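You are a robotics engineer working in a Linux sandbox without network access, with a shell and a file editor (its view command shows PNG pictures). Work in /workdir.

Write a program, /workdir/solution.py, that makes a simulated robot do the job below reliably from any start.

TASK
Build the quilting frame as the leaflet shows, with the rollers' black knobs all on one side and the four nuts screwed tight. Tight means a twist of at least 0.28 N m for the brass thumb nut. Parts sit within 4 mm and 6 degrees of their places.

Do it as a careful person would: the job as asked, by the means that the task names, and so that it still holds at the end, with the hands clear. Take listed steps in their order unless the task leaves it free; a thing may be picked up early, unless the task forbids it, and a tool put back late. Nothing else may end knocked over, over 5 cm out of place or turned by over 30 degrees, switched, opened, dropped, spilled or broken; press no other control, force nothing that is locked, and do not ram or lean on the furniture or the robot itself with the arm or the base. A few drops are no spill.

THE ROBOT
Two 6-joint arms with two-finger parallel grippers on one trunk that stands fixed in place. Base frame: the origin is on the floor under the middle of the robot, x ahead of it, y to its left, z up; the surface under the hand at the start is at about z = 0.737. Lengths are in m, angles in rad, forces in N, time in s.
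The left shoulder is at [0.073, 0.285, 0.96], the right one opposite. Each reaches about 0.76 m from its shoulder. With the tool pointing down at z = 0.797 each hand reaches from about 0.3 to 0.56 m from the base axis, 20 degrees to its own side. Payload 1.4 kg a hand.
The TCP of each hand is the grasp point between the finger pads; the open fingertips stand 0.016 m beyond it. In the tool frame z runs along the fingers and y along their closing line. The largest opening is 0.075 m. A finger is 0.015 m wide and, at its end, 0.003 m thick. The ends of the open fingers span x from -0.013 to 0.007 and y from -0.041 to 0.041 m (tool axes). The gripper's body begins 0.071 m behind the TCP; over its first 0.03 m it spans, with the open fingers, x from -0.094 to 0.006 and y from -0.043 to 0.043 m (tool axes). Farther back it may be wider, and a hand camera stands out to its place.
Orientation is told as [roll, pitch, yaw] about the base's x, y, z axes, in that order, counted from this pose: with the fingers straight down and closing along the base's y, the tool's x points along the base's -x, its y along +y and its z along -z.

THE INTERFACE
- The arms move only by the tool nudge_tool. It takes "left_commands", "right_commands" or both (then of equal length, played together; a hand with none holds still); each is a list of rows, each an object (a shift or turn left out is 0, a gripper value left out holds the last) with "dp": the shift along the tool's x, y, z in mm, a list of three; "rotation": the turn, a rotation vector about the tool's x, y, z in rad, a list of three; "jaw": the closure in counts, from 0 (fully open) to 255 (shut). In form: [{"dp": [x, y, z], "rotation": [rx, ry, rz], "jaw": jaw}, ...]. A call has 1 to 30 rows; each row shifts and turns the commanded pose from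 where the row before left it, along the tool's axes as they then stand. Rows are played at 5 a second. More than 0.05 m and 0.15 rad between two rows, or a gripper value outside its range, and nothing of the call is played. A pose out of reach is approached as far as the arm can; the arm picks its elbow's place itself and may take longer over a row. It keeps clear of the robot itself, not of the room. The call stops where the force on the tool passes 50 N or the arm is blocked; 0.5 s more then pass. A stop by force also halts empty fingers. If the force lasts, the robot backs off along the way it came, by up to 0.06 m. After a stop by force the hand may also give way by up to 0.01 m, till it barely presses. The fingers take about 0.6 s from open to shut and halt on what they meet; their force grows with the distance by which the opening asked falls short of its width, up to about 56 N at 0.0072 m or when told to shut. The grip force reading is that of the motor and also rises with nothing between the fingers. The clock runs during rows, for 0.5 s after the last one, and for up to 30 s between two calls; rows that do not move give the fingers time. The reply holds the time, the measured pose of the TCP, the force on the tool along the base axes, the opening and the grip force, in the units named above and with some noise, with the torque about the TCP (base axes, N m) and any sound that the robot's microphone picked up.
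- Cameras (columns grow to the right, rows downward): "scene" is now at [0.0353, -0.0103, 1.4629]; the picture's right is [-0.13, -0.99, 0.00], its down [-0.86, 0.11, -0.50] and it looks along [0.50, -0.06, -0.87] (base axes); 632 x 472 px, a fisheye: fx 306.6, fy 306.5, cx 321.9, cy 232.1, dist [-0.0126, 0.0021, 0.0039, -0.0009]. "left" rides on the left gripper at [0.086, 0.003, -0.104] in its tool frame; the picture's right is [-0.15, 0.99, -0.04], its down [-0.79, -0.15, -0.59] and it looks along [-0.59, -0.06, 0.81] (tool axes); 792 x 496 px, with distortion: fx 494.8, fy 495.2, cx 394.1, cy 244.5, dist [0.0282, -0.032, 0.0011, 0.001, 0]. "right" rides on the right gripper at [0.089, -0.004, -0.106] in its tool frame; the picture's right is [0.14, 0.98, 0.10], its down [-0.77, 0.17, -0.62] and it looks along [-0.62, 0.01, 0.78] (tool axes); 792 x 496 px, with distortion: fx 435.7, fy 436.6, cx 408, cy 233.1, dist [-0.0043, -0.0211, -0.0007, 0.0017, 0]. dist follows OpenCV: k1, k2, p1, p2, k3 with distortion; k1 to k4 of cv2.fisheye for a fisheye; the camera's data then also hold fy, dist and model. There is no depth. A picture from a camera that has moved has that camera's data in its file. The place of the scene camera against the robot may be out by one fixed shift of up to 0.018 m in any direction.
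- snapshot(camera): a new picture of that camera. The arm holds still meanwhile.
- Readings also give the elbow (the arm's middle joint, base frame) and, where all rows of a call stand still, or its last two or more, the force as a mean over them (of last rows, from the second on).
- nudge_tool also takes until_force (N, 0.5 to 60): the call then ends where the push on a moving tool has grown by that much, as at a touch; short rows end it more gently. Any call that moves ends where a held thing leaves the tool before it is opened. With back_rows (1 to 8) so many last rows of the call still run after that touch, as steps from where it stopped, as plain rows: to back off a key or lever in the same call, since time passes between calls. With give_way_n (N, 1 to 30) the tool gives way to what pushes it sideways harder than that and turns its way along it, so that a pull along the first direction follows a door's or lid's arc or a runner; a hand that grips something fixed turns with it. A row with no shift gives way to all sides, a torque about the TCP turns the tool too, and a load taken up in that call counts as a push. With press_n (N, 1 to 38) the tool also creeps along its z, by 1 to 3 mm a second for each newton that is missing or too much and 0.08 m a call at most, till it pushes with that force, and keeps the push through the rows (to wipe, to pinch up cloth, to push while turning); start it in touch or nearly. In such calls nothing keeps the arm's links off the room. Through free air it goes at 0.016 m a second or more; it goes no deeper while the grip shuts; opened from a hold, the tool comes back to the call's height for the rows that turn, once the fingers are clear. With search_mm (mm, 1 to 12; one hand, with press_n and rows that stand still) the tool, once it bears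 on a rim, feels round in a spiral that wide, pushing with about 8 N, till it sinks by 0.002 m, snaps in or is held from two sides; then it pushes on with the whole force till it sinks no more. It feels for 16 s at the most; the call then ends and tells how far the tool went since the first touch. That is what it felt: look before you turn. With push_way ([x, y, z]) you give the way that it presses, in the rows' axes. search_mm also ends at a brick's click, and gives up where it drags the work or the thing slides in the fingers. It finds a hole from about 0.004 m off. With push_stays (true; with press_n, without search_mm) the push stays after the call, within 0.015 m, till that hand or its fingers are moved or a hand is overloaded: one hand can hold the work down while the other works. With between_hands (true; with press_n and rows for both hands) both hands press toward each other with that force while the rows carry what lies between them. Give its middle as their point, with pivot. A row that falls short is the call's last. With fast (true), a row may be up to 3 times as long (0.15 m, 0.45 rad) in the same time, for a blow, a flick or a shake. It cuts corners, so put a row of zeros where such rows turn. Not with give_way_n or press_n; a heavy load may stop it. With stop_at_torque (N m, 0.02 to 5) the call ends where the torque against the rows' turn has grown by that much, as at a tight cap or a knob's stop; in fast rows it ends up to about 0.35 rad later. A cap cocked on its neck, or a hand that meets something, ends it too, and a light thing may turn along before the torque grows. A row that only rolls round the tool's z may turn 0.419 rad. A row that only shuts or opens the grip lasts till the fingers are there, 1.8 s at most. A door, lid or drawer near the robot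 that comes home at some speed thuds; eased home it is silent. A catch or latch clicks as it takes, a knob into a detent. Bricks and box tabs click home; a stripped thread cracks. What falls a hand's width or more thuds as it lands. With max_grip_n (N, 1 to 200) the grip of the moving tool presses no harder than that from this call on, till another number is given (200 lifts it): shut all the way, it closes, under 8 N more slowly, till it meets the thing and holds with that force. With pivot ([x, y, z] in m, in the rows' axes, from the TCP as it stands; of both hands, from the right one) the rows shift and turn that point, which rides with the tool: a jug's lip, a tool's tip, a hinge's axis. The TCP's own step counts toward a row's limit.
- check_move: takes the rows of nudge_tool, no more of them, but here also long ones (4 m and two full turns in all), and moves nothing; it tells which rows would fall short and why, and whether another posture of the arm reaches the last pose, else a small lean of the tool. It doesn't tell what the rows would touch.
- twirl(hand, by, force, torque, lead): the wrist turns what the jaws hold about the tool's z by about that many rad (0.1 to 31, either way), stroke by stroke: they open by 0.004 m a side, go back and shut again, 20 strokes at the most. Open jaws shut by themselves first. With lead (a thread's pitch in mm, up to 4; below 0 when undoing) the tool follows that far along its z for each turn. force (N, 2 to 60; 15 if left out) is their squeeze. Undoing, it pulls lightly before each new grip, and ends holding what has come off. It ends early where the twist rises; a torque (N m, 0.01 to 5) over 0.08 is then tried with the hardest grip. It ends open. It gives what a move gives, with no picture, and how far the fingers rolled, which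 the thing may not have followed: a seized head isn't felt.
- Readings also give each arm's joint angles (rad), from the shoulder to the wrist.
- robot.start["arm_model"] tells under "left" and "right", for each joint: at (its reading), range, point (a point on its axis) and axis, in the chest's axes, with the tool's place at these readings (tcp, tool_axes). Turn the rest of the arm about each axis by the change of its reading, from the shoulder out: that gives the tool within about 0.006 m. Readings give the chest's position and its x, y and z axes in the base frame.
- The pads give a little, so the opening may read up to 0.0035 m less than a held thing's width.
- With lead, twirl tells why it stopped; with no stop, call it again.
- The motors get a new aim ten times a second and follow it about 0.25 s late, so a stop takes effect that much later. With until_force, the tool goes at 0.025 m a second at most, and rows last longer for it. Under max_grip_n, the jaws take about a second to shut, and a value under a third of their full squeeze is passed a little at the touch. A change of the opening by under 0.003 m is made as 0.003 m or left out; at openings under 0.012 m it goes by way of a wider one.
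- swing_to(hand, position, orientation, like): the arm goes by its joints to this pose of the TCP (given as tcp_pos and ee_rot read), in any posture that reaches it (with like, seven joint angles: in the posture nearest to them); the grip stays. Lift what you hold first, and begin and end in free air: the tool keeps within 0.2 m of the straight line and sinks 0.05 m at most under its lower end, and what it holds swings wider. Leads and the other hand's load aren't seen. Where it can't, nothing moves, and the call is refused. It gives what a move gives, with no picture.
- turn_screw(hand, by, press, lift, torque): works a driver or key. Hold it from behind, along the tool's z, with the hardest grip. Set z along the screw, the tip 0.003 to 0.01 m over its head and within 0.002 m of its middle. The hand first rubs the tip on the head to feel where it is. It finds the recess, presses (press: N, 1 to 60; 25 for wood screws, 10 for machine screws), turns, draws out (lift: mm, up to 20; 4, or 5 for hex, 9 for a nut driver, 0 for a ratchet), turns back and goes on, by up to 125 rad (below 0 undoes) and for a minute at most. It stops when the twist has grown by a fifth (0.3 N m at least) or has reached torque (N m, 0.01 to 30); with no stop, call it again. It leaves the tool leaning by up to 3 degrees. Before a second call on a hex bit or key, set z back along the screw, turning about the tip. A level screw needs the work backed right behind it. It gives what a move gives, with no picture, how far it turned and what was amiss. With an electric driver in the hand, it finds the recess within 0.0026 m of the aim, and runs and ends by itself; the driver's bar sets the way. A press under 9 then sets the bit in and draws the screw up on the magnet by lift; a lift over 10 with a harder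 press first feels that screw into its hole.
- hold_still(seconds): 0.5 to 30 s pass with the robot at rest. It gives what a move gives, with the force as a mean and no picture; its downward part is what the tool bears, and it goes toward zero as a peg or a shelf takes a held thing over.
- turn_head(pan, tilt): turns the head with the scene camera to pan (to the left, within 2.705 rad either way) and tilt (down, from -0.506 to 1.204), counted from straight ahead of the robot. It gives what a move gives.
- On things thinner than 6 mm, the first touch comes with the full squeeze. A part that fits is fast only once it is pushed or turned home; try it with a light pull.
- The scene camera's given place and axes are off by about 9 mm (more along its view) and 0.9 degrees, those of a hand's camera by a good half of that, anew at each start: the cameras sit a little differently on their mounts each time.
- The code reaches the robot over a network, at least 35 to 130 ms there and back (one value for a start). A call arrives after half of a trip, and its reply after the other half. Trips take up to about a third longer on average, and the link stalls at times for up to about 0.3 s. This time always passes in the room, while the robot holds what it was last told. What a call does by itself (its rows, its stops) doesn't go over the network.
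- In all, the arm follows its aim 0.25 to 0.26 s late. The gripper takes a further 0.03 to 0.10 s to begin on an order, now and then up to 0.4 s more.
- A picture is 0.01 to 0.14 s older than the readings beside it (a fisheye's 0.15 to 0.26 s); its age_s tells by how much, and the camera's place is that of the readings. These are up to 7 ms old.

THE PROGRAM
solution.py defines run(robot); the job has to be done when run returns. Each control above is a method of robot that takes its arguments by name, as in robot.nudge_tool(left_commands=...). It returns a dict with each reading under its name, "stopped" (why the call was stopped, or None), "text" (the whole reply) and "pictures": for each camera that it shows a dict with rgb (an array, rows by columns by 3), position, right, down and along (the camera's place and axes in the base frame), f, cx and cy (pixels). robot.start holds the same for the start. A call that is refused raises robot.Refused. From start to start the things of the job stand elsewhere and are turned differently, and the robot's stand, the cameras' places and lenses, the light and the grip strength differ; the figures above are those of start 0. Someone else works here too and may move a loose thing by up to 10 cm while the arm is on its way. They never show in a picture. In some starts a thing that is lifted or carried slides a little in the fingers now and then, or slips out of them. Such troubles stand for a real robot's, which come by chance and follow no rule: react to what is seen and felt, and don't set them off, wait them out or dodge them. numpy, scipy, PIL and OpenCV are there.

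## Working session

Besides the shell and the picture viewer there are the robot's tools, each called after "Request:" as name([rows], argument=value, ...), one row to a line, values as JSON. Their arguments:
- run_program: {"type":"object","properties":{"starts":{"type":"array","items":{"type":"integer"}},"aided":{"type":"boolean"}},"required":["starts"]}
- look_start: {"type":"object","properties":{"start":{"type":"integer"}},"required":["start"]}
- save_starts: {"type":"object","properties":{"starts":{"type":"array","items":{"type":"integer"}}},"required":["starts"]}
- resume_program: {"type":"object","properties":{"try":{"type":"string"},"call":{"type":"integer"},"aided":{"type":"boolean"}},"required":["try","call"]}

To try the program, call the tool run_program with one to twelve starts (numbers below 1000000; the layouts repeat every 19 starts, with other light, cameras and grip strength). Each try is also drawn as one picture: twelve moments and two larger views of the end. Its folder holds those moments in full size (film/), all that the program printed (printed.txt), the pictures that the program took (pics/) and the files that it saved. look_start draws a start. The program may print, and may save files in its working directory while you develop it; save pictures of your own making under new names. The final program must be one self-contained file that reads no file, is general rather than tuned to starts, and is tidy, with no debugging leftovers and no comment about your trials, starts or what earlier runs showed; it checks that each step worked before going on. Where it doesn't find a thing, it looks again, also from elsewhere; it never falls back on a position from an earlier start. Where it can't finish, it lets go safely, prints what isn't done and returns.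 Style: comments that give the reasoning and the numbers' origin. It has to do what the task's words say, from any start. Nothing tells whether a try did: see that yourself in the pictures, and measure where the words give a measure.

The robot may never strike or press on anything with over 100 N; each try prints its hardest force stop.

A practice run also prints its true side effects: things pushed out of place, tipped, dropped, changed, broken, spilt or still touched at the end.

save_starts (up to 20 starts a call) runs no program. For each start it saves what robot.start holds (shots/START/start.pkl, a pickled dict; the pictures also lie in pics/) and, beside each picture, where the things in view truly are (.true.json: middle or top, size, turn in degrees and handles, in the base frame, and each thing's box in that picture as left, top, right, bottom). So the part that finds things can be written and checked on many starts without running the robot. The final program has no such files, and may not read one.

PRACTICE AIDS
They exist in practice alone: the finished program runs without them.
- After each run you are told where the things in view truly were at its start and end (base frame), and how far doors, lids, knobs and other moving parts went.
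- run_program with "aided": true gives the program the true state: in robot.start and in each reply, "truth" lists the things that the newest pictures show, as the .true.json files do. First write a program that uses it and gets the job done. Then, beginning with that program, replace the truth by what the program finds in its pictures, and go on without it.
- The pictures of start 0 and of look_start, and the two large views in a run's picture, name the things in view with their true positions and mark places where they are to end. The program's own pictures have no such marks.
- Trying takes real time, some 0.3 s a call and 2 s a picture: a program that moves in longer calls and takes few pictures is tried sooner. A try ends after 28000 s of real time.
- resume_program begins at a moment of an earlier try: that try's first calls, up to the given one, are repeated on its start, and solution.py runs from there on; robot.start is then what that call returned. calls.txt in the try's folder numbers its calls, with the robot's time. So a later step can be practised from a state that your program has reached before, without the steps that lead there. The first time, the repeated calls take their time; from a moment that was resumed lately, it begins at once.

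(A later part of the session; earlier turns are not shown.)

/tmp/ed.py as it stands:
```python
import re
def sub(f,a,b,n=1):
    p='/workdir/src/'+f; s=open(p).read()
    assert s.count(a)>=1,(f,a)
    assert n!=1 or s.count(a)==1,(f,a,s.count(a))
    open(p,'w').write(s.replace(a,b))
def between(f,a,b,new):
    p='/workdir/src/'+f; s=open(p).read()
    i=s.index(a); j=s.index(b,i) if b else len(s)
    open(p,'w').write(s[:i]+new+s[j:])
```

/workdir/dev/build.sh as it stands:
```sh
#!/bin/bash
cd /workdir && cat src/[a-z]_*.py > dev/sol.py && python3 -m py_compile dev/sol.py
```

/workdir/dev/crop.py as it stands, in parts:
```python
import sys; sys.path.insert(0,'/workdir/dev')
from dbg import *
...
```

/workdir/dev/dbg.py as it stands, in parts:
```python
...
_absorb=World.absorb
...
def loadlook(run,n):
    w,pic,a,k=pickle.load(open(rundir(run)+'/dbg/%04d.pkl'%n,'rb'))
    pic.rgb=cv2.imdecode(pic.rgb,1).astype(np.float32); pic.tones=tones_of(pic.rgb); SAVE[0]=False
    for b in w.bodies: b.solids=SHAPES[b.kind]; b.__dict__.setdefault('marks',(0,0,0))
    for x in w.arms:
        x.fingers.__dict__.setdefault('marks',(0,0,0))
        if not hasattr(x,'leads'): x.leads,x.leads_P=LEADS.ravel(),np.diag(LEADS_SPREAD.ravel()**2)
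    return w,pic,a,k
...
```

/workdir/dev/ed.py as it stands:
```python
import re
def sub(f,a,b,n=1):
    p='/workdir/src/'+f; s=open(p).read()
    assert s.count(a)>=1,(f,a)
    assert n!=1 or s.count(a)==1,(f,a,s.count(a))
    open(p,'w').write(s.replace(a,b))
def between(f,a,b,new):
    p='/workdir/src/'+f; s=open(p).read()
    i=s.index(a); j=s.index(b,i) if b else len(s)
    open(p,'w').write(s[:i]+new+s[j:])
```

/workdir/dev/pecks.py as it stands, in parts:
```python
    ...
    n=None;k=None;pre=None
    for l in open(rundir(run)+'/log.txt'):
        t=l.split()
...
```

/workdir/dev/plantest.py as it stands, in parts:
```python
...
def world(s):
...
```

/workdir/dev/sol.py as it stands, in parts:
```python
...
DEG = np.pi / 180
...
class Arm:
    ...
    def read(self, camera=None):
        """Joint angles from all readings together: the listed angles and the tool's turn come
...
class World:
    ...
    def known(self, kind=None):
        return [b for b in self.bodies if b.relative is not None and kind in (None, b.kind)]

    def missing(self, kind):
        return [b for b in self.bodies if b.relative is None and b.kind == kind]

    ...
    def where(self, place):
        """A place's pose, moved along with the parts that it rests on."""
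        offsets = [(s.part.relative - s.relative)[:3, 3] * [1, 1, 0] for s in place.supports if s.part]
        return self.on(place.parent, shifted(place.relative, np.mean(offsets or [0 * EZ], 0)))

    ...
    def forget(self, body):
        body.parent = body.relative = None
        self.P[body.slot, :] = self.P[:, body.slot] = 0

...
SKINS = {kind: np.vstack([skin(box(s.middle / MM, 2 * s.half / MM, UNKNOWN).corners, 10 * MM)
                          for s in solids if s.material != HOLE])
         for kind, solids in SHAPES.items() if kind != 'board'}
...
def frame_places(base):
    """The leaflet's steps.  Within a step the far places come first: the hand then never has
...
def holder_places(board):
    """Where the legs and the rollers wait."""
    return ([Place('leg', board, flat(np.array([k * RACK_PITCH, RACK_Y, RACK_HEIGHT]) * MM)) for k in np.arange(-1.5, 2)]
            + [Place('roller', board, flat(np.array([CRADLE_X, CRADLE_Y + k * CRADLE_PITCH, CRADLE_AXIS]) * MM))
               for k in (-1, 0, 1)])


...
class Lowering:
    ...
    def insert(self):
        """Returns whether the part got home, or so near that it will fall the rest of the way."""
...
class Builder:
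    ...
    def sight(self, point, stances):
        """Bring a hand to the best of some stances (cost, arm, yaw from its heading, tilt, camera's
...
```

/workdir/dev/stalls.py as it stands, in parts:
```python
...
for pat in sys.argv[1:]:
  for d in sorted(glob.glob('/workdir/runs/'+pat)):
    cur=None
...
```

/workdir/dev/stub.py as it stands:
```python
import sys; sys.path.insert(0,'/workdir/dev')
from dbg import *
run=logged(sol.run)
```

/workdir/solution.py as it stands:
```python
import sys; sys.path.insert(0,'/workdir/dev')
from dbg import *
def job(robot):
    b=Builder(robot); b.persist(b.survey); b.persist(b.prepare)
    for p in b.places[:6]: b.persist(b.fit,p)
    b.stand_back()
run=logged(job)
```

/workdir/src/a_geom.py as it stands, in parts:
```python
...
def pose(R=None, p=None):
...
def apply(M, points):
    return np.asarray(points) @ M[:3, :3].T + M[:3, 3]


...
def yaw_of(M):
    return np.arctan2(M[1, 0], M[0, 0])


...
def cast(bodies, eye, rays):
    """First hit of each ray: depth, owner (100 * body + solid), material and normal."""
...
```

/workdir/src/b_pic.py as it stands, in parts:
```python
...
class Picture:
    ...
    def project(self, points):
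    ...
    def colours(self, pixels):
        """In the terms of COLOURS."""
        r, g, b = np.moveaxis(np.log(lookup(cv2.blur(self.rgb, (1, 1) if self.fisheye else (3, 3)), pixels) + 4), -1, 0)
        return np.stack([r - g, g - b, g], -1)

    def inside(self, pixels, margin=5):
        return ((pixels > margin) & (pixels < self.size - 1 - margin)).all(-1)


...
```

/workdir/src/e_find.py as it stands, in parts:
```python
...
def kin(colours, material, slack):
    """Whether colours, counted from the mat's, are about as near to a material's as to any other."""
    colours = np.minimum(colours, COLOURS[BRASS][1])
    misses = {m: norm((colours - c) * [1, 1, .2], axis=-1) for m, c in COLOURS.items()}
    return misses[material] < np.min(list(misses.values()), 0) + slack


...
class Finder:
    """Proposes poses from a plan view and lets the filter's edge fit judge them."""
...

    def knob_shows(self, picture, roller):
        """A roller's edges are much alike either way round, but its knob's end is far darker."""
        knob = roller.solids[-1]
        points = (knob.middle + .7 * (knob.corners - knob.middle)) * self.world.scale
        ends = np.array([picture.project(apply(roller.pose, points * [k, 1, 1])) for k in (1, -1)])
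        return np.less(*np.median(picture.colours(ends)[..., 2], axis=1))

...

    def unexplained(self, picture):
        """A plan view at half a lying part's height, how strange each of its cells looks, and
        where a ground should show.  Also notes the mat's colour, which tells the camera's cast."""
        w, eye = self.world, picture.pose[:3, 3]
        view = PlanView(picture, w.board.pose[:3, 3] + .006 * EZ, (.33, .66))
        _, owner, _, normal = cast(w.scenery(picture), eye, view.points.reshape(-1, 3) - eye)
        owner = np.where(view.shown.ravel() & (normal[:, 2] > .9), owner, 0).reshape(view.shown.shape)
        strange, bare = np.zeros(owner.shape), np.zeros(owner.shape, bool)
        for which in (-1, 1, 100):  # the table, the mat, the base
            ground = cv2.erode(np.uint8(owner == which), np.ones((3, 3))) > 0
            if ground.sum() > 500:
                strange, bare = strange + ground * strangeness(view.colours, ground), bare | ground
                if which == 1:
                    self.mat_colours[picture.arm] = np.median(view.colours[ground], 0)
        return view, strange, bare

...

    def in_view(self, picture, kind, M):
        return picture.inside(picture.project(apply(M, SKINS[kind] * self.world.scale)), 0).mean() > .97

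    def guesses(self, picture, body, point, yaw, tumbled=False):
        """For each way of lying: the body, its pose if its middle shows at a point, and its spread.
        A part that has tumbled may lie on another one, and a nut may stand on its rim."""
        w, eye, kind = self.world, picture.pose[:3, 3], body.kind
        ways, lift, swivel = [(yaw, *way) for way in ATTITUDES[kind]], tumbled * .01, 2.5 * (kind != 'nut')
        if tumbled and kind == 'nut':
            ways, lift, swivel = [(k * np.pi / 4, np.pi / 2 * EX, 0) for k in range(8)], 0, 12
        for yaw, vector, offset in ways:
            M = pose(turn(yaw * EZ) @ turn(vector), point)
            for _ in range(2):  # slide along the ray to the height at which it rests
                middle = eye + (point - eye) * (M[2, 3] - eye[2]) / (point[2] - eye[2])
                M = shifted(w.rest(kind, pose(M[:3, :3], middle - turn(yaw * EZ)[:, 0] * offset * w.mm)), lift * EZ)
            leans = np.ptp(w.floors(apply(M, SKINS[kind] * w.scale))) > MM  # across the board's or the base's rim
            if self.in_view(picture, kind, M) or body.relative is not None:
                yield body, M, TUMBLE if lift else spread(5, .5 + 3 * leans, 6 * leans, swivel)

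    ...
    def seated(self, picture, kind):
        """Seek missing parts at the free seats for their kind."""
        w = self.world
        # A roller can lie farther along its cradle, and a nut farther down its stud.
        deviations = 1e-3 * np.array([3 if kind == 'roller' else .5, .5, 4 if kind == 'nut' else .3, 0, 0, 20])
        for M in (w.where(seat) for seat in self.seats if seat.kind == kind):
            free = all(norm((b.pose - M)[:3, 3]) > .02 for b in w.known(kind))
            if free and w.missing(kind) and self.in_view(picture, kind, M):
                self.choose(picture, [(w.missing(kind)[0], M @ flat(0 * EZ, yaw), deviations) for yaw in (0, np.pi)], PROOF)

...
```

```bash
cd /workdir && cat > /tmp/e1.py <<'EOF'
import sys; sys.path.insert(0,'/workdir/dev')
from ed import *
between('e_find.py','    def knob_shows','    def unexplained','''    def colour_at(self, picture, body, points, material=None):
        """The median colour that shows at some of a body's points; NaN if most are out of sight."""
        scenery, eye = self.world.scenery(picture), picture.pose[:3, 3]
        points = apply(body.pose, points * self.world.scale)
        depth, owner, materials, _ = cast(scenery, eye, points - eye)
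        own = owner // 100 == scenery.index(body)
        pixels = picture.project(points[own | (depth > 1) if material is None else own & (materials == material)])
        pixels = pixels[picture.inside(pixels)]
        return np.median(picture.colours(pixels[None])[0], 0) if len(pixels) > 8 else np.full(3, np.nan)

    def knob_shows(self, picture, roller):
        """A roller's edges are much alike either way round.  But its knob is darker than the other
        end, where that can be seen, and by 0.5 to 1.5 than the cloth."""
        solid = roller.solids[-1]
        knob, cloth, plain = (self.colour_at(picture, roller, k * solid.middle + .7 * (solid.corners - solid.middle))[2]
                              for k in (1, 0, -1))
        return knob < cloth - .3 and not plain < knob

    def right_colour(self, picture, body):
        """Whether what shows in a body's place has its colour."""
        if body.kind == 'roller' and not self.knob_shows(picture, body):
            return False
        if picture.arm not in self.mat_colours:
            return True
        material = body.solids[0].material
        colour = self.colour_at(picture, body, .7 * SKINS[body.kind], material)
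        return kin(colour - self.mat_colours[picture.arm], material, .02)

''')
sub('e_find.py','if free and w.missing(kind) and self.in_view(picture, kind, M):','if free and w.missing(kind) and self.share_in_view(picture, kind, M) > .6:')
sub('e_find.py','''    def in_view(self, picture, kind, M):
        return picture.inside(picture.project(apply(M, SKINS[kind] * self.world.scale)), 0).mean() > .97''','''    def share_in_view(self, picture, kind, M):
        return picture.inside(picture.project(apply(M, SKINS[kind] * self.world.scale)), 0).mean()''')
sub('e_find.py','if self.in_view(picture, kind, M) or body','if self.share_in_view(picture, kind, M) > .97 or body')
EOF
python /tmp/e1.py && dev/build.sh && cat > dev/find6.py <<'EOF'
"""seated rollers in the last survey picture of each run"""
import sys; sys.path.insert(0,'/workdir/dev')
from crop import *
import re,io,contextlib
for d in sorted(glob.glob('/workdir/runs/'+sys.argv[1])):
    run=os.path.basename(d)
    if not os.path.exists(d+'/log.txt'): continue
    ns=[int(m) for m in re.findall(r'look #(\d+) left',open(d+'/log.txt').read())]
    if len(ns)<2 or ns[1]>40: continue
    w,pic,a,k=loadlook(run,ns[1])
    for b in w.known('roller'): w.forget(b)
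    dbg._absorb(w,pic,*a,**k)
    F=Finder(w,holder_places(w.board)+frame_places(w.base)); o=io.StringIO()
    with contextlib.redirect_stdout(o): F.seated(pic,'roller')
    print(run,[round(F.share_in_view(pic,'roller',w.where(s)),2) for s in F.seats[4:7]],[(round(yaw_of(b.pose)/DEG),round(b.evidence)) for b in w.known('roller')], [l.split('] [')[1].replace(' ','') for l in o.getvalue().split('\n') if 'try' in l] if len(w.known('roller'))<3 else '')
EOF
(python dev/find6.py '02[1-3]*' > /tmp/a.txt &  python dev/find6.py '02[89]*' > /tmp/b.txt; wait); cat /tmp/a.txt /tmp/b.txt | sed 's/np.float64//g'
```

```text
022_start102 [(0.95), (0.98), (0.99)] [(-2, 22), (-2, 23), (-2, 24)] 
022_start107 [(0.99), (0.99), (0.99)] [(3, 21), (3, 21), (3, 22)] 
022_start109 [(0.99), (0.99), (0.99)] [(-3, 20), (-3, 19), (-3, 21)] 
022_start112 [(1.0), (0.99), (0.99)] [(5, 21), (5, 23), (5, 22)] 
022_start95 [(0.98), (0.99), (0.99)] [(-4, 23), (-4, 24), (-4, 24)] 
022_start97 [(0.88), (0.91), (0.94)] [(-3, 19), (-3, 20), (-3, 22)] 
028_start118 [(0.98), (0.95), (0.91)] [(4, 23), (4, 20), (4, 19)] 
028_start61 [(0.99), (0.97), (0.94)] [(4, 25), (4, 23), (4, 21)] 
028_start62 [(1.0), (1.0), (1.0)] [(-4, 22), (-4, 23), (-4, 24)] 
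028_start65 [(1.0), (1.0), (1.0)] [(-2, 22), (-2, 22), (-2, 22)] 
028_start73 [(0.83), (0.91), (0.98)] [(2, 19), (2, 20), (2, 23)] 
028_start96 [(0.93), (0.95), (0.97)] [(0, 20), (0, 21), (0, 22)] 
029_start118 [(0.98), (0.95), (0.92)] [(4, 23), (4, 21), (4, 19)] 
029_start133 [(0.94), (0.95), (0.95)] [(-4, 21), (-4, 22), (-4, 22)] 
029_start134 [(0.91), (0.92), (0.93)] [(0, 19), (0, 18), (0, 20)] 
029_start139 [(0.96), (0.98), (0.99)] [(0, 20), (0, 20), (0, 22)] 
029_start141 [(0.99), (0.99), (0.99)] [(-2, 19), (-2, 19), (-2, 20)] 
029_start142 [(0.97), (0.99), (1.0)] [(-1, 23), (-1, 23), (-1, 24)] 
029_start143 [(1.0), (1.0), (1.0)] [(2, 23), (2, 24), (1, 25)] 
029_start144 [(0.83), (0.85), (0.86)] [(-4, 18), (-4, 16), (-4, 19)] 
029_start146 [(0.9), (0.95), (0.98)] [(2, 19), (2, 22), (2, 23)] 
029_start148 [(0.95), (0.97), (0.99)] [(-1, 19), (-1, 23), (-1, 24)] 
029_start62 [(1.0), (1.0), (1.0)] [(-4, 22), (-4, 23), (-4, 24)] 
029_start73 [(0.83), (0.91), (0.98)] [(2, 19), (2, 20), (2, 22)] Traceback (most recent call last):
  File "/workdir/dev/find6.py", line 10, in <module>
    w,pic,a,k=loadlook(run,ns[1])
              ~~~~~~~~^^^^^^^^^^^
  File "/workdir/dev/dbg.py", line 62, in loadlook
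    w,pic,a,k=pickle.load(open(rundir(run)+'/dbg/%04d.pkl'%n,'rb'))
                          ~~~~^^^^^^^^^^^^^^^^^^^^^^^^^^^^^^^^^^^^
FileNotFoundError: [Errno 2] No such file or directory: '/workdir/runs/023_start116/dbg/0012.pkl'
```

```bash
cd /workdir && df -h . | tail -1 && du -sh runs && cp dev/stub.py solution.py
```

```text
/dev/vda        252G   12G   70G  14% /
9.2G	runs
```

Request:
run_program(starts=[118,142])

```text
start 118: the program ran to its end; ended at 953 s after 404 calls; force stops 0; side effects: none; picture: runs/032_start118/film.png
truly, at the start (base frame, m): frame leg middle [0.473, -0.389, 0.819], turned 95.0 degrees; frame leg middle [0.539, -0.383, 0.819], turned 95.0 degrees; frame leg middle [0.604, -0.378, 0.819], turned 95.0 degrees; frame leg middle [0.669, -0.373, 0.819], turned 95.0 degrees; notched rail middle [0.527, 0.178, 0.764], turned -165.0 degrees; notched rail middle [0.717, -0.037, 0.753], turned -86.0 degrees; quilt roller middle [0.511, 0.357, 0.77], turned 5.0 degrees; quilt roller middle [0.516, 0.301, 0.77], turned 5.0 degrees; quilt roller middle [0.52, 0.245, 0.77], turned 5.0 degrees; keeper bar middle [0.451, -0.298, 0.758], turned 174.0 degrees; keeper bar middle [0.625, -0.319, 0.758], turned 14.0 degrees; brass thumb nut middle [0.444, 0.072, 0.759], turned -146.0 degrees; brass thumb nut middle [0.437, -0.005, 0.759], turned 36.0 degrees; brass thumb nut middle [0.448, -0.049, 0.759], turned 68.0 degrees; brass thumb nut middle [0.453, -0.086, 0.759], turned -52.0 degrees
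truly, at the end (base frame, m): frame leg middle [0.394, -0.386, 0.76], turned 90.0 degrees; frame leg middle [0.63, 0.12, 0.819], turned -176.0 degrees; frame leg middle [0.651, -0.125, 0.819], turned 95.0 degrees; frame leg middle [0.49, 0.109, 0.819], turned 95.0 degrees; notched rail middle [0.527, 0.178, 0.764], turned -165.0 degrees; notched rail middle [0.512, -0.246, 0.764], turned -175.0 degrees; quilt roller middle [0.511, 0.357, 0.77], turned 5.0 degrees; quilt roller middle [0.516, 0.301, 0.77], turned 5.0 degrees; quilt roller middle [0.52, 0.245, 0.77], turned 5.0 degrees; keeper bar middle [0.45, -0.298, 0.758], turned 174.0 degrees; keeper bar middle [0.625, -0.319, 0.758], turned 14.0 degrees; brass thumb nut middle [0.444, 0.072, 0.759], turned -146.0 degrees; brass thumb nut middle [0.437, -0.005, 0.759], turned 36.0 degrees; brass thumb nut middle [0.448, -0.049, 0.759], turned 68.0 degrees; brass thumb nut middle [0.453, -0.086, 0.759], turned -52.0 degrees
Trying again, as a rail cannot be put down with this grip.
Trying again, as the right arm stopped: stopped in row 6 (right hand): the held thing left the tool; the comma
Trying again, as a leg has moved.
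Trying again, as there is no way to get a leg to its place.
Trying again, as there is no way to get a leg to its place.
Trying again, as there is no way to get a leg to its place.
Trying again, as there is no way to get a leg to its place.
Trying again, as there is no way to get a leg to its place.
Trying again, as there is no way to get a leg to its place.
Giving up, as there is no way to get a leg to its place.
Not done: leg in place, rail in place, rail in place, roller in place, roller in place, roller in place, keepe
real 1042 s, cpu 275 s

start 142: the program ran to its end; ended at 2592 s after 1332 calls; force stops 0; side effects: none; picture: runs/032_start142/film.png
truly, at the start (base frame, m): frame leg middle [0.39, -0.275, 0.824], turned 87.0 degrees; frame leg middle [0.456, -0.278, 0.824], turned 87.0 degrees; notched rail middle [0.389, 0.323, 0.768], turned -11.0 degrees; notched rail middle [0.506, -0.12, 0.768], turned -16.0 degrees; quilt roller middle [0.526, 0.469, 0.774], turned -3.0 degrees; quilt roller middle [0.523, 0.412, 0.774], turned -3.0 degrees; quilt roller middle [0.52, 0.355, 0.774], turned -3.0 degrees; keeper bar middle [0.585, -0.19, 0.763], turned 20.0 degrees; keeper bar middle [0.575, -0.331, 0.757], turned 175.0 degrees; brass thumb nut middle [0.396, 0.189, 0.764], turned 78.0 degrees; brass thumb nut middle [0.408, 0.137, 0.764], turned 136.0 degrees; brass thumb nut middle [0.411, 0.065, 0.764], turned -166.0 degrees; brass thumb nut middle [0.396, 0.013, 0.764], turned -67.0 degrees; project board middle [0.507, 0.094, 0.764], turned -93.0 degrees; frame base middle [0.541, 0.093, 0.767], turned -93.0 degrees
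truly, at the end (base frame, m): frame leg middle [0.614, 0.21, 0.824], turned 173.0 degrees; frame leg middle [0.593, -0.039, 0.824], turned 83.0 degrees; frame leg middle [0.472, 0.222, 0.824], turned -7.0 degrees; frame leg middle [0.451, -0.027, 0.824], turned 83.0 degrees; notched rail middle [0.543, 0.215, 0.854], turned -5.0 degrees; notched rail middle [0.522, -0.033, 0.854], turned -5.0 degrees; quilt roller middle [0.493, 0.09, 0.858], turned -95.0 degrees; quilt roller middle [0.532, 0.087, 0.858], turned -95.0 degrees; quilt roller middle [0.572, 0.083, 0.858], turned -95.0 degrees; keeper bar middle [0.544, 0.216, 0.871], turned -4.0 degrees; keeper bar middle [0.522, -0.033, 0.871], turned 175.0 degrees; brass thumb nut middle [0.614, 0.21, 0.883], turned -24.0 degrees; brass thumb nut middle [0.472, 0.222, 0.883], turned -89.0 degrees; brass thumb nut middle [0.451, -0.027, 0.883], turned 2.0 degrees; brass thumb nut middle [0.593, -0.039, 0.883], turned -88.0 degrees
Trying again, as a rail has moved.
Trying again, as the left arm stopped: stopped in row 24 (left hand): the held thing left the tool; the comman
The frame is built and its four nuts are tight.
real 4119 s, cpu 312 s
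```

```bash
cd /workdir; uptime; ps aux --sort=-%cpu | head -5; grep -v "^  look\|^         try" runs/032_start118/log.txt | cut -c1-220 | head -90
```

```text
 12:46:08 up  7:09,  0 users,  load average: 0.89, 0.36, 0.17
USER       PID %CPU %MEM    VSZ   RSS TTY      STAT START   TIME COMMAND
root      6450  0.9  0.0      0     0 ?        I    12:45   0:00 [kworker/1:1-virtio_vsock]
root      6446  0.7  0.0      0     0 ?        I    12:44   0:00 [kworker/0:2-virtio_vsock]
root         1  0.5  0.3  66348 13992 ?        S<Ll 05:36   2:31 /process_api --firecracker-init --addr 0.0.0.0:2024 --max-ws-buffer-size 32768 --block-local-connections --log-vsock-port 5002 --control-vsock-port 5001 --listen-vsock-port 2024 --tcp-readiness-only --auth-required
TAKE shove rail 7.823223852113555 right 55.63701959784517 [   9.4 -139.7    0. ] True
TAKE early 24.138850344615197 right 50.000000000048075 0.02689284937999904
      lower 5.6 5.5
      lower -3.0 -0.6
TAKE early 3.3352777916648955 right 14.121762802281362 0.022475684955157588
Trying again, as a rail cannot be put down with this grip.
      lower 8.7 8.2
      lower -0.8 0.3
      lower -3.0 0.2
TAKE early 2.8493079234268253 right 32.50000000008994 0.026848241295134294
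      lower 2.6 -2.6
      lower -3.0 -4.6
TAKE leg 0 right False 15.000163941245633 0.022437792780953397
      dip 12.5
      wiggled 2.6
      lower -3.0 -0.9
      seen 0.4
      sits [  0.   -0.1   0.2   0.1  -6.5 -13.5] 0.7429334299399736
TAKE leg 0 left True 60.00000000003308 0.022466029048801614
      dip 12.2
      wiggled 1.6
      lower -3.0 -1.1
      seen 1.4
      sits [-0.3 -0.   0.5 -0.2  0.3  0.3] 0.7494031110818821
TAKE leg 1 right True 45.00001293715327 0.02246524707842086
   #226 nudge_tool: stopped in row 6 (right hand): the held thing left the tool; the commanded pose is now the measured one stopped in row 6 (right hand): the held thing left the tool; the commanded pose is now the measu
Trying again, as the right arm stopped: stopped in row 6 (right hand): the held thing left the tool; the commanded pose is now the measured one.
TAKE leg 1 right True 45.00008516937754 0.022474332371187775
      dip 14.5
      wiggled 3.3
      lower -3.0 0.2
      seen 0.8
      sits [ -0.1   0.    0.2   1.6 -10.7  -8.5] 0.7503712540739834
TAKE leg 2 right True 45.00000616759467 0.022467241986078686
      dip 10.6
      lower 1.6 -0.6
      lower -3.0 -1.2
      seen -0.3
      sits [  0.   -0.1   0.5   3.6 -14.2   1.1] 0.7570007347734147
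TAKE leg 3 right True 37.52361231804157 0.022423689418553
Trying again, as a leg has moved.
Trying again, as there is no way to get a leg to its place.
Trying again, as there is no way to get a leg to its place.
Trying again, as there is no way to get a leg to its place.
Trying again, as there is no way to get a leg to its place.
Trying again, as there is no way to get a leg to its place.
Trying again, as there is no way to get a leg to its place.
Giving up, as there is no way to get a leg to its place.
Not done: leg in place, rail in place, rail in place, roller in place, roller in place, roller in place, keeper in place, keeper in place, nut in place, nut in place, nut in place, nut in place.
```

```bash
cd /workdir && cat src/f_plan.py
```

```text
# ------------------------------------------------------------------------------------------
# Clearance
# ------------------------------------------------------------------------------------------
def skin(corners, spacing):
    """Points all over the faces of a block."""
    C = np.reshape(corners, (2, 2, 2, 3))
    weights = []
    for axis in range(3):
        count = int(norm(np.diff(C, axis=axis), axis=3).max() / spacing) + 2
        weights.append(np.linspace([1, 0], [0, 1], count))
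    grid = np.einsum('ia,jb,kc,abcx->ijkx', *weights, C)
    outer = np.ones(grid.shape[:3], bool)
    outer[1:-1, 1:-1, 1:-1] = False
    return grid[outer]


def hand_balls(arm):
    """The shut hand as balls: middles, radii with 2 mm to spare, and which way each moves as the
    jaws open."""
    fingers = [skin(s.corners, (5 + 2 * (i % 3)) * MM) for i, s in enumerate(finger_shapes(0)[:6])]
    palm = skin(box([-44, 0, -72], [102, 86, 20], UNKNOWN).corners, 9 * MM)
    balls = [[-44, 0, z, 36 if z > -170 else 55] for z in range(-100, -261, -20)]   # motors
    balls += [[x, arm.side * x / 15, -120, 7] for x in range(-10, 81, 10)]          # camera's stalk
    balls += [[90, arm.side * 6, -121, 13], [*apply(arm.camera, [0, 0, -.015]) / MM, 9]]
    balls = np.array(balls) * MM
    points = np.vstack([*fingers, palm, balls[:, :3]])
    radii = np.r_[np.zeros(len(points) - len(balls)), balls[:, 3]]
    sides = np.concatenate([np.full(len(f), 1 if i > 2 else -1) for i, f in enumerate(fingers)])
    return points, radii + 2 * MM, np.r_[sides, np.zeros(len(points) - len(sides))]


SKINS = {kind: np.vstack([skin(box(s.middle / MM, 2 * s.half / MM, UNKNOWN).corners, 10 * MM)
                          for s in solids if s.material != HOLE])
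         for kind, solids in SHAPES.items() if kind != 'board'}


def box_distance(points, middle, half, axis=None):
    """Signed distance to a box, or to the cylinder about one of its axes."""
    d = abs(points - middle)
    if axis is None:
        d = d - half
    else:
        d = np.c_[d[:, axis] - half[axis], np.hypot(d[:, axis - 1], d[:, axis - 2]) - half[axis - 1]]
    return np.sqrt((d.clip(0) ** 2).sum(1)) + d.max(1).clip(None, 0)


def limb_gap(points, radii, limbs):
    """Least distance from some balls to limbs, each given by its two ends and its radius."""
    gaps = []
    for a, b, radius in limbs:
        share = np.clip((points - a) @ (b - a) / ((b - a) @ (b - a)), 0, 1)
        gaps.append((norm(points - a - share[:, None] * (b - a), axis=1) - radii).min() - radius)
    return min(gaps)


# ------------------------------------------------------------------------------------------
# Planning
# ------------------------------------------------------------------------------------------
FAR = .04            # clearances beyond this make no difference
ASKEW = 12 * DEG     # the most that leaves the higher pad 3 mm of a keeper bar's side
NUT_OPENING = .042   # leaves 8 mm on each side of a nut while the hand swings back


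class Grip:
    """The tool's pose on a part, the width between the pads, the opening to come with, and the
    angle by which the pads lean against the part's faces."""

    def __init__(self, relative, width, opening, cost, askew=0.0):
        self.relative, self.width, self.opening = relative, width, opening
        self.cost, self.askew = cost, askew


class Place:
    """Where a part can be put: on a parent, entered from so many mm above.  A part that is set
    down on an edge then falls over to its landing."""

    def __init__(self, kind, parent, relative, entry=0, supports=(), landing=None):
        self.kind, self.parent, self.relative = kind, parent, relative
        self.entry, self.supports, self.landing = entry, supports, landing or self
        self.part, self.tight = None, False

    @property
    def done(self):
        return self.tight if self.kind == 'nut' else self.part is not None


def symmetries(kind):
    """The turns of a part about its origin that make no difference to the frame."""
    round_about = np.arange(24) * 15 * DEG
    vectors = dict(leg=np.outer(round_about[::6], EZ), rail=[0 * EZ, np.pi * EZ],
                   keeper=[0 * EZ, np.pi * EZ, np.pi * EX, np.pi * EY],
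                   roller=np.outer(round_about, EX), nut=np.outer(round_about, EZ))[kind]
    return [pose(turn(v)) for v in vectors]


def pinches(kind, awkward):
    """Where pads can take a part: closing line, middle (mm), width, room to add, and cost."""
    angles = np.arange(12) * 15 * DEG
    if kind == 'leg':
        return ([(way, [0, 0, z], LEG_SIDE, 22, (66 - z) / 100) for way in (EX, EY) for z in (66, 60, 52)]
                + [(turn(a * EZ) @ EX, [0, 0, LEG_BODY + 22], 7.5, 24, 1.0) for a in angles])
    if kind == 'roller':
        return [(turn(a * EX) @ EY, [x, 0, 0], ROLLER_DIAMETER, 13, abs(x - 8) / 60)
                for a in angles for x in (-32, 8, 48)]
    if kind == 'nut':
        return ([(turn(a * EZ) @ EX, [0, 0, 0], NUT_DIAMETER, room, 9 / room - .5) for a in angles for room in (18, 8)]
                + [(EZ, [0, 0, 0], NUT_HEIGHT, 18, 1.0)])
    height = RAIL_HEIGHT if kind == 'rail' else KEEPER_HEIGHT
    found = [(way, [x, 0, 0], width, room, (x / 40) ** 2 + 6 / room - .3) for x in (-55, -21, 0, 21, 55)
             for way, width in ((EY, BAR_WIDTH), (EZ, height)) for room in (20, 9)
             if x or kind == 'keeper' or not awkward and way is EY]  # a rail has a notch at x = 0
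    if kind == 'rail' and awkward:  # lengthwise by a tooth: for a rail that lies far and crosswise
        found += [(EX, [x, 0, z], size, 8, .5 + abs(x) / 50 + z / 15)
                  for x, size in teeth(BAR_LENGTH, NOTCH_PITCH, NOTCH_WIDTH) for z in (7, 17)]
    return found


class Planner:
    """Chooses arms, grips and ways so that all is in reach and nothing gets touched."""

    def __init__(self, world):
        self.world = world
        self.balls = {arm: hand_balls(arm) for arm in world.arms}
        self.memo = {}  # results that hold while nothing moves

    def once(self, function, arm, M, *more):
        key = (function.__name__, arm.side, (M.round(3) + 0.0).tobytes(), *more)
        if key not in self.memo:
            self.memo[key] = function(arm, M, *more)
        return self.memo[key]

    def gap(self, points, radii, skip=(), lead=0.0):
        """Least distance from some balls to the parts, the table, the leaflet and the robot's deck.
        The robot keeps a hand's aim off its deck, so there the aim's lead counts too."""
        w = self.world
        local = apply(inverse(w.board.pose), points)
        d = np.minimum.reduce([
            local[:, 2] + BOARD_SIZE[2] * w.mm,
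            box_distance(points, DECK.middle, DECK.half) - lead,
            box_distance(local, [.55, 0, 0], [.3, .45, .26]),        # the leaflet stands in here
            box_distance(points, [-.04, 0, 1], [.06, .06, .6], 2)])  # the head's mast
        gap = min(FAR, (d - radii).min())
        radii = np.broadcast_to(radii, len(points))
        lowest = (points[:, 2] - radii).min()
        for body in w.known():
            top = apply(body.pose, body.bounds[0] * w.scale)[2] + abs(body.pose[2, :3]) @ body.bounds[1]
            if body in skip or isinstance(body.parent, Arm) or lowest > top + gap:
                continue
            local = apply(inverse(body.pose), points) / w.scale
            near = box_distance(local, *body.bounds) * w.scale - radii < gap
            for solid in body.solids if near.any() else ():
                if solid.material != HOLE:
                    d = box_distance(local[near], solid.middle, solid.half, solid.axis)
                    gap = min(gap, (d * w.scale - radii[near]).min())
        return gap

    def hand_gap(self, arm, q, M, opening, skip=(), load=None, wary=True):
        """Clearance of a hand at M and of its load, from all things and both arms.  wary: allow
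        for an error of 0.03 rad about the fingertips, and for an aim that leads by 2 cm."""
        points, radii, sides = self.balls[arm]
        radii = radii + wary * .03 * norm(points - EZ * FINGER_TIP * MM, axis=1)
        points = points + np.outer(sides * opening / 2, EY)
        outer = (points[:, 2] > -.09) | (points[:, 0] > 0)  # all but the wrist itself
        if load:
            carried = apply(load.relative, SKINS[load.kind] * self.world.scale)
            points, radii = np.vstack([points, carried]), np.r_[radii, np.zeros(len(carried))]
            outer = np.r_[outer, np.ones(len(carried), bool)]
        points = apply(M, points)
        gap = self.gap(points, radii, skip, wary * .02)
        other = self.world.other(arm)
        own, far = arm.chain(q)[1], other.chain(other.q)[1]
        own_limbs = [(own[1] - .1 * EZ, own[1], .07), (own[1], own[2], .055)]
        far_limbs = [(far[1] - .1 * EZ, far[2], .07), (far[2], far[3], .07), (far[3], far[4], .07),
                     (far[4], other.pose[:3, 3], .08), (far[5], apply(other.pose, other.camera[:3, 3]), .04)]
        # The robot stops when the axes of two links come within 12 cm; these radii keep 15.
        links = np.linspace(own[1:5], own[2:], 6).reshape(-1, 3)
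        return min(gap, limb_gap(points[outer], radii[outer], own_limbs + far_limbs), limb_gap(links, .08, far_limbs))

    def strain(self, arm, M, rise, margin=.07):
        """Cost of working at M for the joints, with room to rise; infinite if out of reach."""
        if M[2, 2] > -.2 or arm.room(arm.solve(shifted(M, .03 * unit(arm.points[1] - M[:3, 3])))) < -.15:
            return np.inf
        room = arm.room(arm.reach(M))
        if room > 0 and rise:
            room = min(room, arm.room(arm.reach(shifted(M, rise * EZ))) + .03)
        return (max(0, .3 - room) / .2) ** 2 if room > margin else np.inf

    def crowding(self, arm, M, opening, rise, skip=(), slack=0.0, wary=True):
        """Cost of the nearness of things at M and above; infinite if something is in the way."""
        q, gaps = arm.reach(M), []
        for height in (0, .006, rise / 2, rise, .05):
            gaps.append(self.hand_gap(arm, q, shifted(M, height * EZ), opening, skip, wary=wary))
            if gaps[-1] < -slack:
                return np.inf
        eye = apply(M, arm.camera[:3, 3]) + .02 * EZ
        blind = cast([DECK_SCREEN], eye, [apply(M, PADS) - eye])[0][0] < 1
        # What lies under the fingertips is always near, so judge by the gaps higher up.
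        return .6 * max(0, 1 - gaps[1] / .006) + .6 * max(0, 1 - gaps[-1] / .02) + .8 * blind

    def squeeze(self, arm, M, opening, rise):
        """Like crowding, but the hand may use up its margins, at a price."""
        cost = self.crowding(arm, M, opening, rise, wary=False)
        return cost if cost == np.inf else cost - min(0, self.hand_gap(arm, arm.reach(M), M, opening)) / .004

    def grips(self, kind, M, awkward=False):
        """All grips worth trying on a part that lies at M.  The awkward ones, by the fingers' very
        ends, by a tooth or askew, will do to lay a part down elsewhere but not to fit it."""
        mm, found = self.world.mm, []
        corners = np.vstack([s.corners for s in SHAPES[kind]]) * self.world.scale
        for way, middle, width, room, cost in pinches(kind, awkward):
            middle, down, opening = np.array(middle) * mm, -M[2, :3], width * mm + room * MM
            lean, tooth = abs(down @ way), way is EX and kind == 'rail'
            if lean > (.9 if kind == 'roller' else .6):
                continue
            down = unit(down - (down @ way) * way)
            # The fingertips end 3 mm short of the part's underside, or of a notch's floor.
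            extent = (corners - middle) * ([0, 1, 1] if kind in ('rail', 'keeper', 'roller') else 1)
            floor = (extent @ down).max() - 3 * MM - tooth * (down[2] < -.7) * (RAIL_HEIGHT - NOTCH_DEPTH) * mm
            styles = [(min(floor, 9 * MM if kind == 'roller' else FINGER_TIP * MM), 0, cost)]
            if awkward and room < 10:
                styles.append((min(floor, (extent @ down).min() + 8 * MM), 0, cost + .6))
                styles += [(floor - opening / 2 * np.sin(ASKEW), k * ASKEW, cost + 1.5) for k in (-1, 1) if not tooth]
            for (depth, askew, cost), y, tilt in itertools.product(
                    styles, (way, -way), np.arange(-30, 76, 2.5 if tooth else 7.5) * DEG):
                z = turn(-y * tilt) @ down
                x = np.cross(y, z)
                lowest = FINGER_TIP * (z @ down) + max(FINGER_FRONT * (x @ down), -3 * (x @ down))
                # The pad's middle over the stretch that meets the part goes onto the part's middle.
                pad = 2 * MM * x + max(0, FINGER_TIP * MM - 2 * MM - depth) * z
                p = middle - pad + (pad @ down + depth - lowest * MM) * down
                relative = turned(pose(np.c_[x, y, z], p), askew * np.cross(way, down), middle + depth * down)
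                # A tilt of about 15 degrees lets the camera see a whole bar, and under a nut.
                found.append(Grip(relative, width * mm, opening, cost + (tilt - 15 * DEG) ** 2 + lean ** 2, abs(askew)))
        return found

    def goals(self, place):
        M = self.world.where(place)
        return [M @ S for S in symmetries(place.kind)]

    def picks(self, part, awkward=False):
        """(cost, arm, grip) of each grip on a part that is in reach, the cheapest first."""
        margin = .04 if awkward else .07
        options = [(grip.cost + self.once(self.strain, arm, part.pose @ grip.relative, .025, margin), arm, grip)
                   for grip in self.grips(part.kind, part.pose, awkward) for arm in self.world.arms]
        return sorted((option for option in options if option[0] < np.inf), key=by_cost)

    def transfer(self, part, place, limit=np.inf, awkward=None):
        """The cheapest (cost, arm, grip) that takes a part to a place in one grip, or None.
        awkward: the picks to choose from, if not just the ordinary ones."""
        best, goals, rise = None, self.goals(place), place.entry * self.world.mm + .012
        for cost, arm, grip in awkward or self.picks(part):
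            if cost >= limit:
                break
            M = part.pose @ grip.relative
            cost += self.once(self.squeeze if awkward else self.crowding, arm, M, grip.opening, .025)
            ends = [goal @ grip.relative for goal in goals if cost < limit]
            ends = [(cost + self.once(self.strain, arm, M, rise) + (1 + M[2, 2]) / 2, M) for M in ends]
            for total, M in sorted(ends, key=by_cost):
                if total < limit:
                    total += self.once(self.crowding, arm, M, grip.opening, rise, (part,))
                if total < limit:
                    limit, best = total - .05, (total, arm, grip)  # smaller gains are not worth seeking
        return best

    def best_turn(self, arm, place, opening):
        """Which of its symmetries suits the part in a hand best at a place; None if none does."""
        M, rise = self.world.where(place), place.entry * self.world.mm + .012
        grip, best = inverse(arm.held.relative), (np.inf, None)
        for S in symmetries(place.kind):
            cost = self.strain(arm, M @ S @ grip, rise, .03) + np.arccos(-(M @ S @ grip)[2, 2]) ** 2
            if cost < best[0]:
                cost += self.crowding(arm, M @ S @ grip, opening, rise, slack=.005)
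            if cost < best[0]:
                best = cost, S
        return best[1]

    def free_spots(self, part, arms, roll, short=0.0):
        """Places on the mat or the base to lay a part down, the handiest for these arms first.
        It is to lie rolled by an angle about its x axis, and may be let go short of that."""
        w, spots = self.world, []

        def place(M, landing=None):
            relative = inverse(w.board.pose) @ M
            return Place(part.kind, w.board, pose(relative[:3, :3], relative[:3, 3] / w.scale), landing=landing)

        yaws = np.arange(-150, 181, 30) if roll or short else [0] if part.kind == 'nut' else np.arange(-60, 91, 30)
        for x, y, yaw in itertools.product(np.arange(-.13, .14, .026), np.arange(-.35, .26, .025), yaws):
            M = w.on(w.board, pose(turn(yaw * DEG * EZ) @ turn(roll * EX), [x, y, 0]))
            ways, along = [M[:2, 3] - arm.foot for arm in arms], M[:2, 2 if part.kind in ('leg', 'nut') else 0]
            spots.append((sum(((norm(way) - .42) / .12) ** 2 + 1 - (unit(way) @ along) ** 2 for way in ways), M))
        tried = []
        for _, M in sorted(spots, key=by_cost):
            M = w.rest(part.kind, M)
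            around = apply(M, SKINS[part.kind] * w.scale)
            if any(norm(difference(M, N) * [1, 1, 1, .06, .06, .06]) < .05 for N in tried):
                continue
            socket = norm(abs(apply(inverse(w.base.pose), around)[:, :2]) / w.mm - [SOCKET_X, SOCKET_Y], axis=1).min()
            if socket > 45 and np.ptp(w.floors(around)) < MM and self.gap(around + .012 * EZ, 0, (part,)) > .0115:
                tried.append(M)
                # On its edge a part is let go 6 mm high, which the lower finger needs to open.
                tipped = shifted(w.rest(part.kind, M @ pose(turn(short * EX))), .006 * EZ)
                yield place(tipped, place(M)) if short else place(M)

    def relay(self, part, place, spots, limit):
        """The cheapest (cost, arm, grip, spot) to pass a part on by way of some spot, or None.
        A spot from which it takes yet more steps is dear, the more so the less upright."""
        best, picks, actual = None, self.picks(part, awkward=True), part.pose
        for spot in spots if picks else ():
            first = self.transfer(part, spot, limit, picks)
            if first:
                part.pose = self.world.where(spot.landing)
                second = self.transfer(part, place, limit - first[0]) or [20 - 10 * part.pose[2, 2]]
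                part.pose = actual
                if first[0] + second[0] < limit:
                    best = (first[0] + second[0], *first[1:], spot)
                    limit = best[0] - .2
                if second[0] < .7:
                    break
        return best

    def pushes(self, part):
        """How the fingers' straight edges can slide a part: direction, where the fingertips start,
        and whether that is in a notch."""
        w, M = self.world, part.pose
        points, middle = apply(M, SKINS[part.kind] * w.scale), apply(M, part.bounds[0] * w.scale)
        axis = M[:3, 2 if part.kind == 'leg' else 0] * [1, 1, 0] + 1e-6 * EX
        for angle in np.arange(0, 360, 30 if part.kind == 'nut' else 180) * DEG:
            way = turn(angle * EZ) @ unit(axis)
            behind = middle + way * (((points - middle) @ way).min() - .007)
            yield way, np.r_[behind[:2], points[:, 2].min() + .004], False
            if part.kind == 'rail' and M[2, 2] > -.5:
                notch = middle + (NOTCH_PITCH * way + 10 * M[:3, 2]) * w.mm
                yield way, np.r_[notch[:2], points[:, 2].max() - .002], True

    def shove(self, part):
        """For a part that no grip can take: the cheapest (cost, arm, hand's pose, shift, in a notch)
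        that slides it to where one can, or None."""
        best, limit, actual = None, np.inf, part.pose
        core = apply(actual, SKINS[part.kind] * self.world.scale - 3 * MM * np.sign(SKINS[part.kind]))
        for way, point, notch in self.pushes(part):
            hands = []
            for arm, lean in itertools.product(self.world.arms, np.arange(-60, 61, 7.5) * DEG):
                # Tilted by half their wedge's angle, the fingers sink deepest into a notch.
                M = tool_pose(0 * EZ, np.arctan2(-way[1], -way[0]), notch * 22 * DEG, lean)
                corner = apply(M, np.array([FINGER_FRONT, 0, FINGER_TIP]) * MM) - abs(np.sin(lean)) * 3 * MM * EZ
                M = shifted(M, point - corner)
                if self.strain(arm, M, .03) < np.inf:
                    hands.append((lean ** 2 + self.crowding(arm, M, 0, .03, (part,) * notch, wary=False), arm, M))
            for shift in np.outer(np.arange(1, 9) * .02, way):
                if self.gap(core + shift, 0, (part,)) < 0:
                    break
                hands = [(cost, arm, M) for cost, arm, M in hands
                         if cost + self.strain(arm, shifted(M, shift), .03) < limit
                         and self.hand_gap(arm, arm.reach(M), shifted(M, shift), 0, (part,), wary=False) > 0]
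                if hands:
                    cost, arm, M = min(((cost + self.strain(arm, M, .03) + 15 * norm(shift), arm, M)
                                        for cost, arm, M in hands), key=by_cost)
                    part.pose = shifted(actual, shift)
                    cost += self.easiest(part, limit - cost)
                    part.pose = actual
                    if cost < limit:
                        best, limit = (cost, arm, M, shift, notch), cost
        return best

    def easiest(self, part, limit):
        """Cost of the easiest grip on a part; infinite if there is none within a limit."""
        least = np.inf
        for cost, arm, grip in self.picks(part, awkward=True):
            if cost < min(least, limit) - .3:
                least = min(least, cost + self.once(self.squeeze, arm, part.pose @ grip.relative, grip.opening, .025))
        return least

    def strokes(self, nut, seat):
        """How to turn a nut down to its seat: arm, tilt, and the yaws at which a stroke begins and
        ends.  Far studs take a tilted hand, which keeps the elbow bent enough to steer well."""
        best = (-np.inf, None)
        for arm, tilt in itertools.product(self.world.arms, np.arange(10, 56, 5) * DEG):
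            out, run = seat[:2, 3] - arm.foot, []
            for yaw in np.arctan2(out[1], out[0]) + np.arange(-100, 101, 5) * DEG:
                M = self.nut_grip(seat, yaw, tilt)
                strain = self.strain(arm, M, .012)
                if strain > 1.2 or self.hand_gap(arm, arm.reach(M), M, NUT_OPENING, (nut,)) < 0:
                    run = []
                    continue
                run = [(start, max(worst, strain)) for start, worst in run] + [(yaw, strain)]
                for start, worst in run[:-8]:
                    merit = np.log(yaw - start) - .6 * worst - .3 * tilt
                    if merit > best[0]:
                        best = merit, (arm, tilt, yaw, start)
        if best[1] is None:
            raise Trouble('no hand can turn a nut on this stud')
        return best[1]

    def nut_grip(self, nut_pose, yaw, tilt):
        """The fingertips' lowest corners 3.5 mm above a nut's underside, beside its axis."""
        M = tool_pose([0, 0, 0], yaw, tilt)
        pad, corner = apply(M, [PADS, np.array([FINGER_FRONT, 0, FINGER_TIP]) * MM])
        bottom = nut_pose[:3, 3] - EZ * NUT_HEIGHT / 2 * self.world.mm
        return shifted(M, bottom - [pad[0], pad[1], corner[2] - 3.5 * MM])

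    def way(self, arm, goal):
        """Joint readings that lead to a true pose clear of everything: up, across and down, no
        higher than needed, so that a part that slips has less far to fall."""
        ends = [arm.q, arm.reach(goal, .02)]
        if ends[1] is None:
            raise NoWay(f'the {arm.name} arm does not reach {goal[:3, 3].round(3)}')
        poses = [arm.true_pose(q) for q in ends]
        least = min(0, *(self.hand_gap(arm, q, M, arm.opening, load=arm.held) for q, M in zip(ends, poses)))
        best = (-np.inf, None)
        for height, inward in itertools.product((0, .1, .14, .18, .22, .27, .33), (0, .07)):
            corners = [self.raised(arm, q, M, self.world.board.pose[2, 3] + height, inward * bool(height))
                       for q, M in zip(ends, poses)]
            path, worst = self.eased(arm, [ends[0], *corners, ends[1]]), 0
            for q in path:
                M = arm.true_pose(q)
                gap = self.hand_gap(arm, q, M, arm.opening, load=arm.held)
                # The arm cuts corners at speed: 25 mm to spare, less only near the ends.
                spare = min(.025, *(.25 * norm(difference(M, end) * [1, 1, 1, .15, .15, .15]) for end in poses))
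                worst = min(worst, gap + .004 - spare) if gap > least - .003 else -np.inf
                if worst <= best[0]:
                    break
            if worst > best[0]:
                best = worst, path
            if worst >= 0:
                break
        if best[1] is None:
            raise NoWay(f'no free way for the {arm.name} arm')
        return best[1]

    @staticmethod
    def raised(arm, q, M, height, inward):
        """The posture with the tool lifted to a height; by the shoulder alone if out of reach."""
        out = np.r_[M[:2, 3] - arm.foot, 0]
        rise = max(0, height - M[2, 3])
        lifted = arm.reach(shifted(M, rise * EZ - inward * unit(out) * np.sign(norm(out) - .38)))
        return q - np.eye(6)[1] * min(rise / norm(out), q[1]) if lifted is None else lifted

    @staticmethod
    def eased(arm, corners):
        """Rows through some postures, at most about 28 mm apart and shorter toward each end."""
        path = []
        for a, b in zip(corners, corners[1:]):
            length = max(norm(arm.chain(a)[0][:3, 3] - arm.chain(b)[0][:3, 3]), .25 * abs(b - a).max())
            count = int(np.ceil(length / .018))
            path += [a + (b - a) * (1 - np.cos(np.pi * (i + 1) / count)) / 2 for i in range(count)]
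        return path or [corners[-1]]
```

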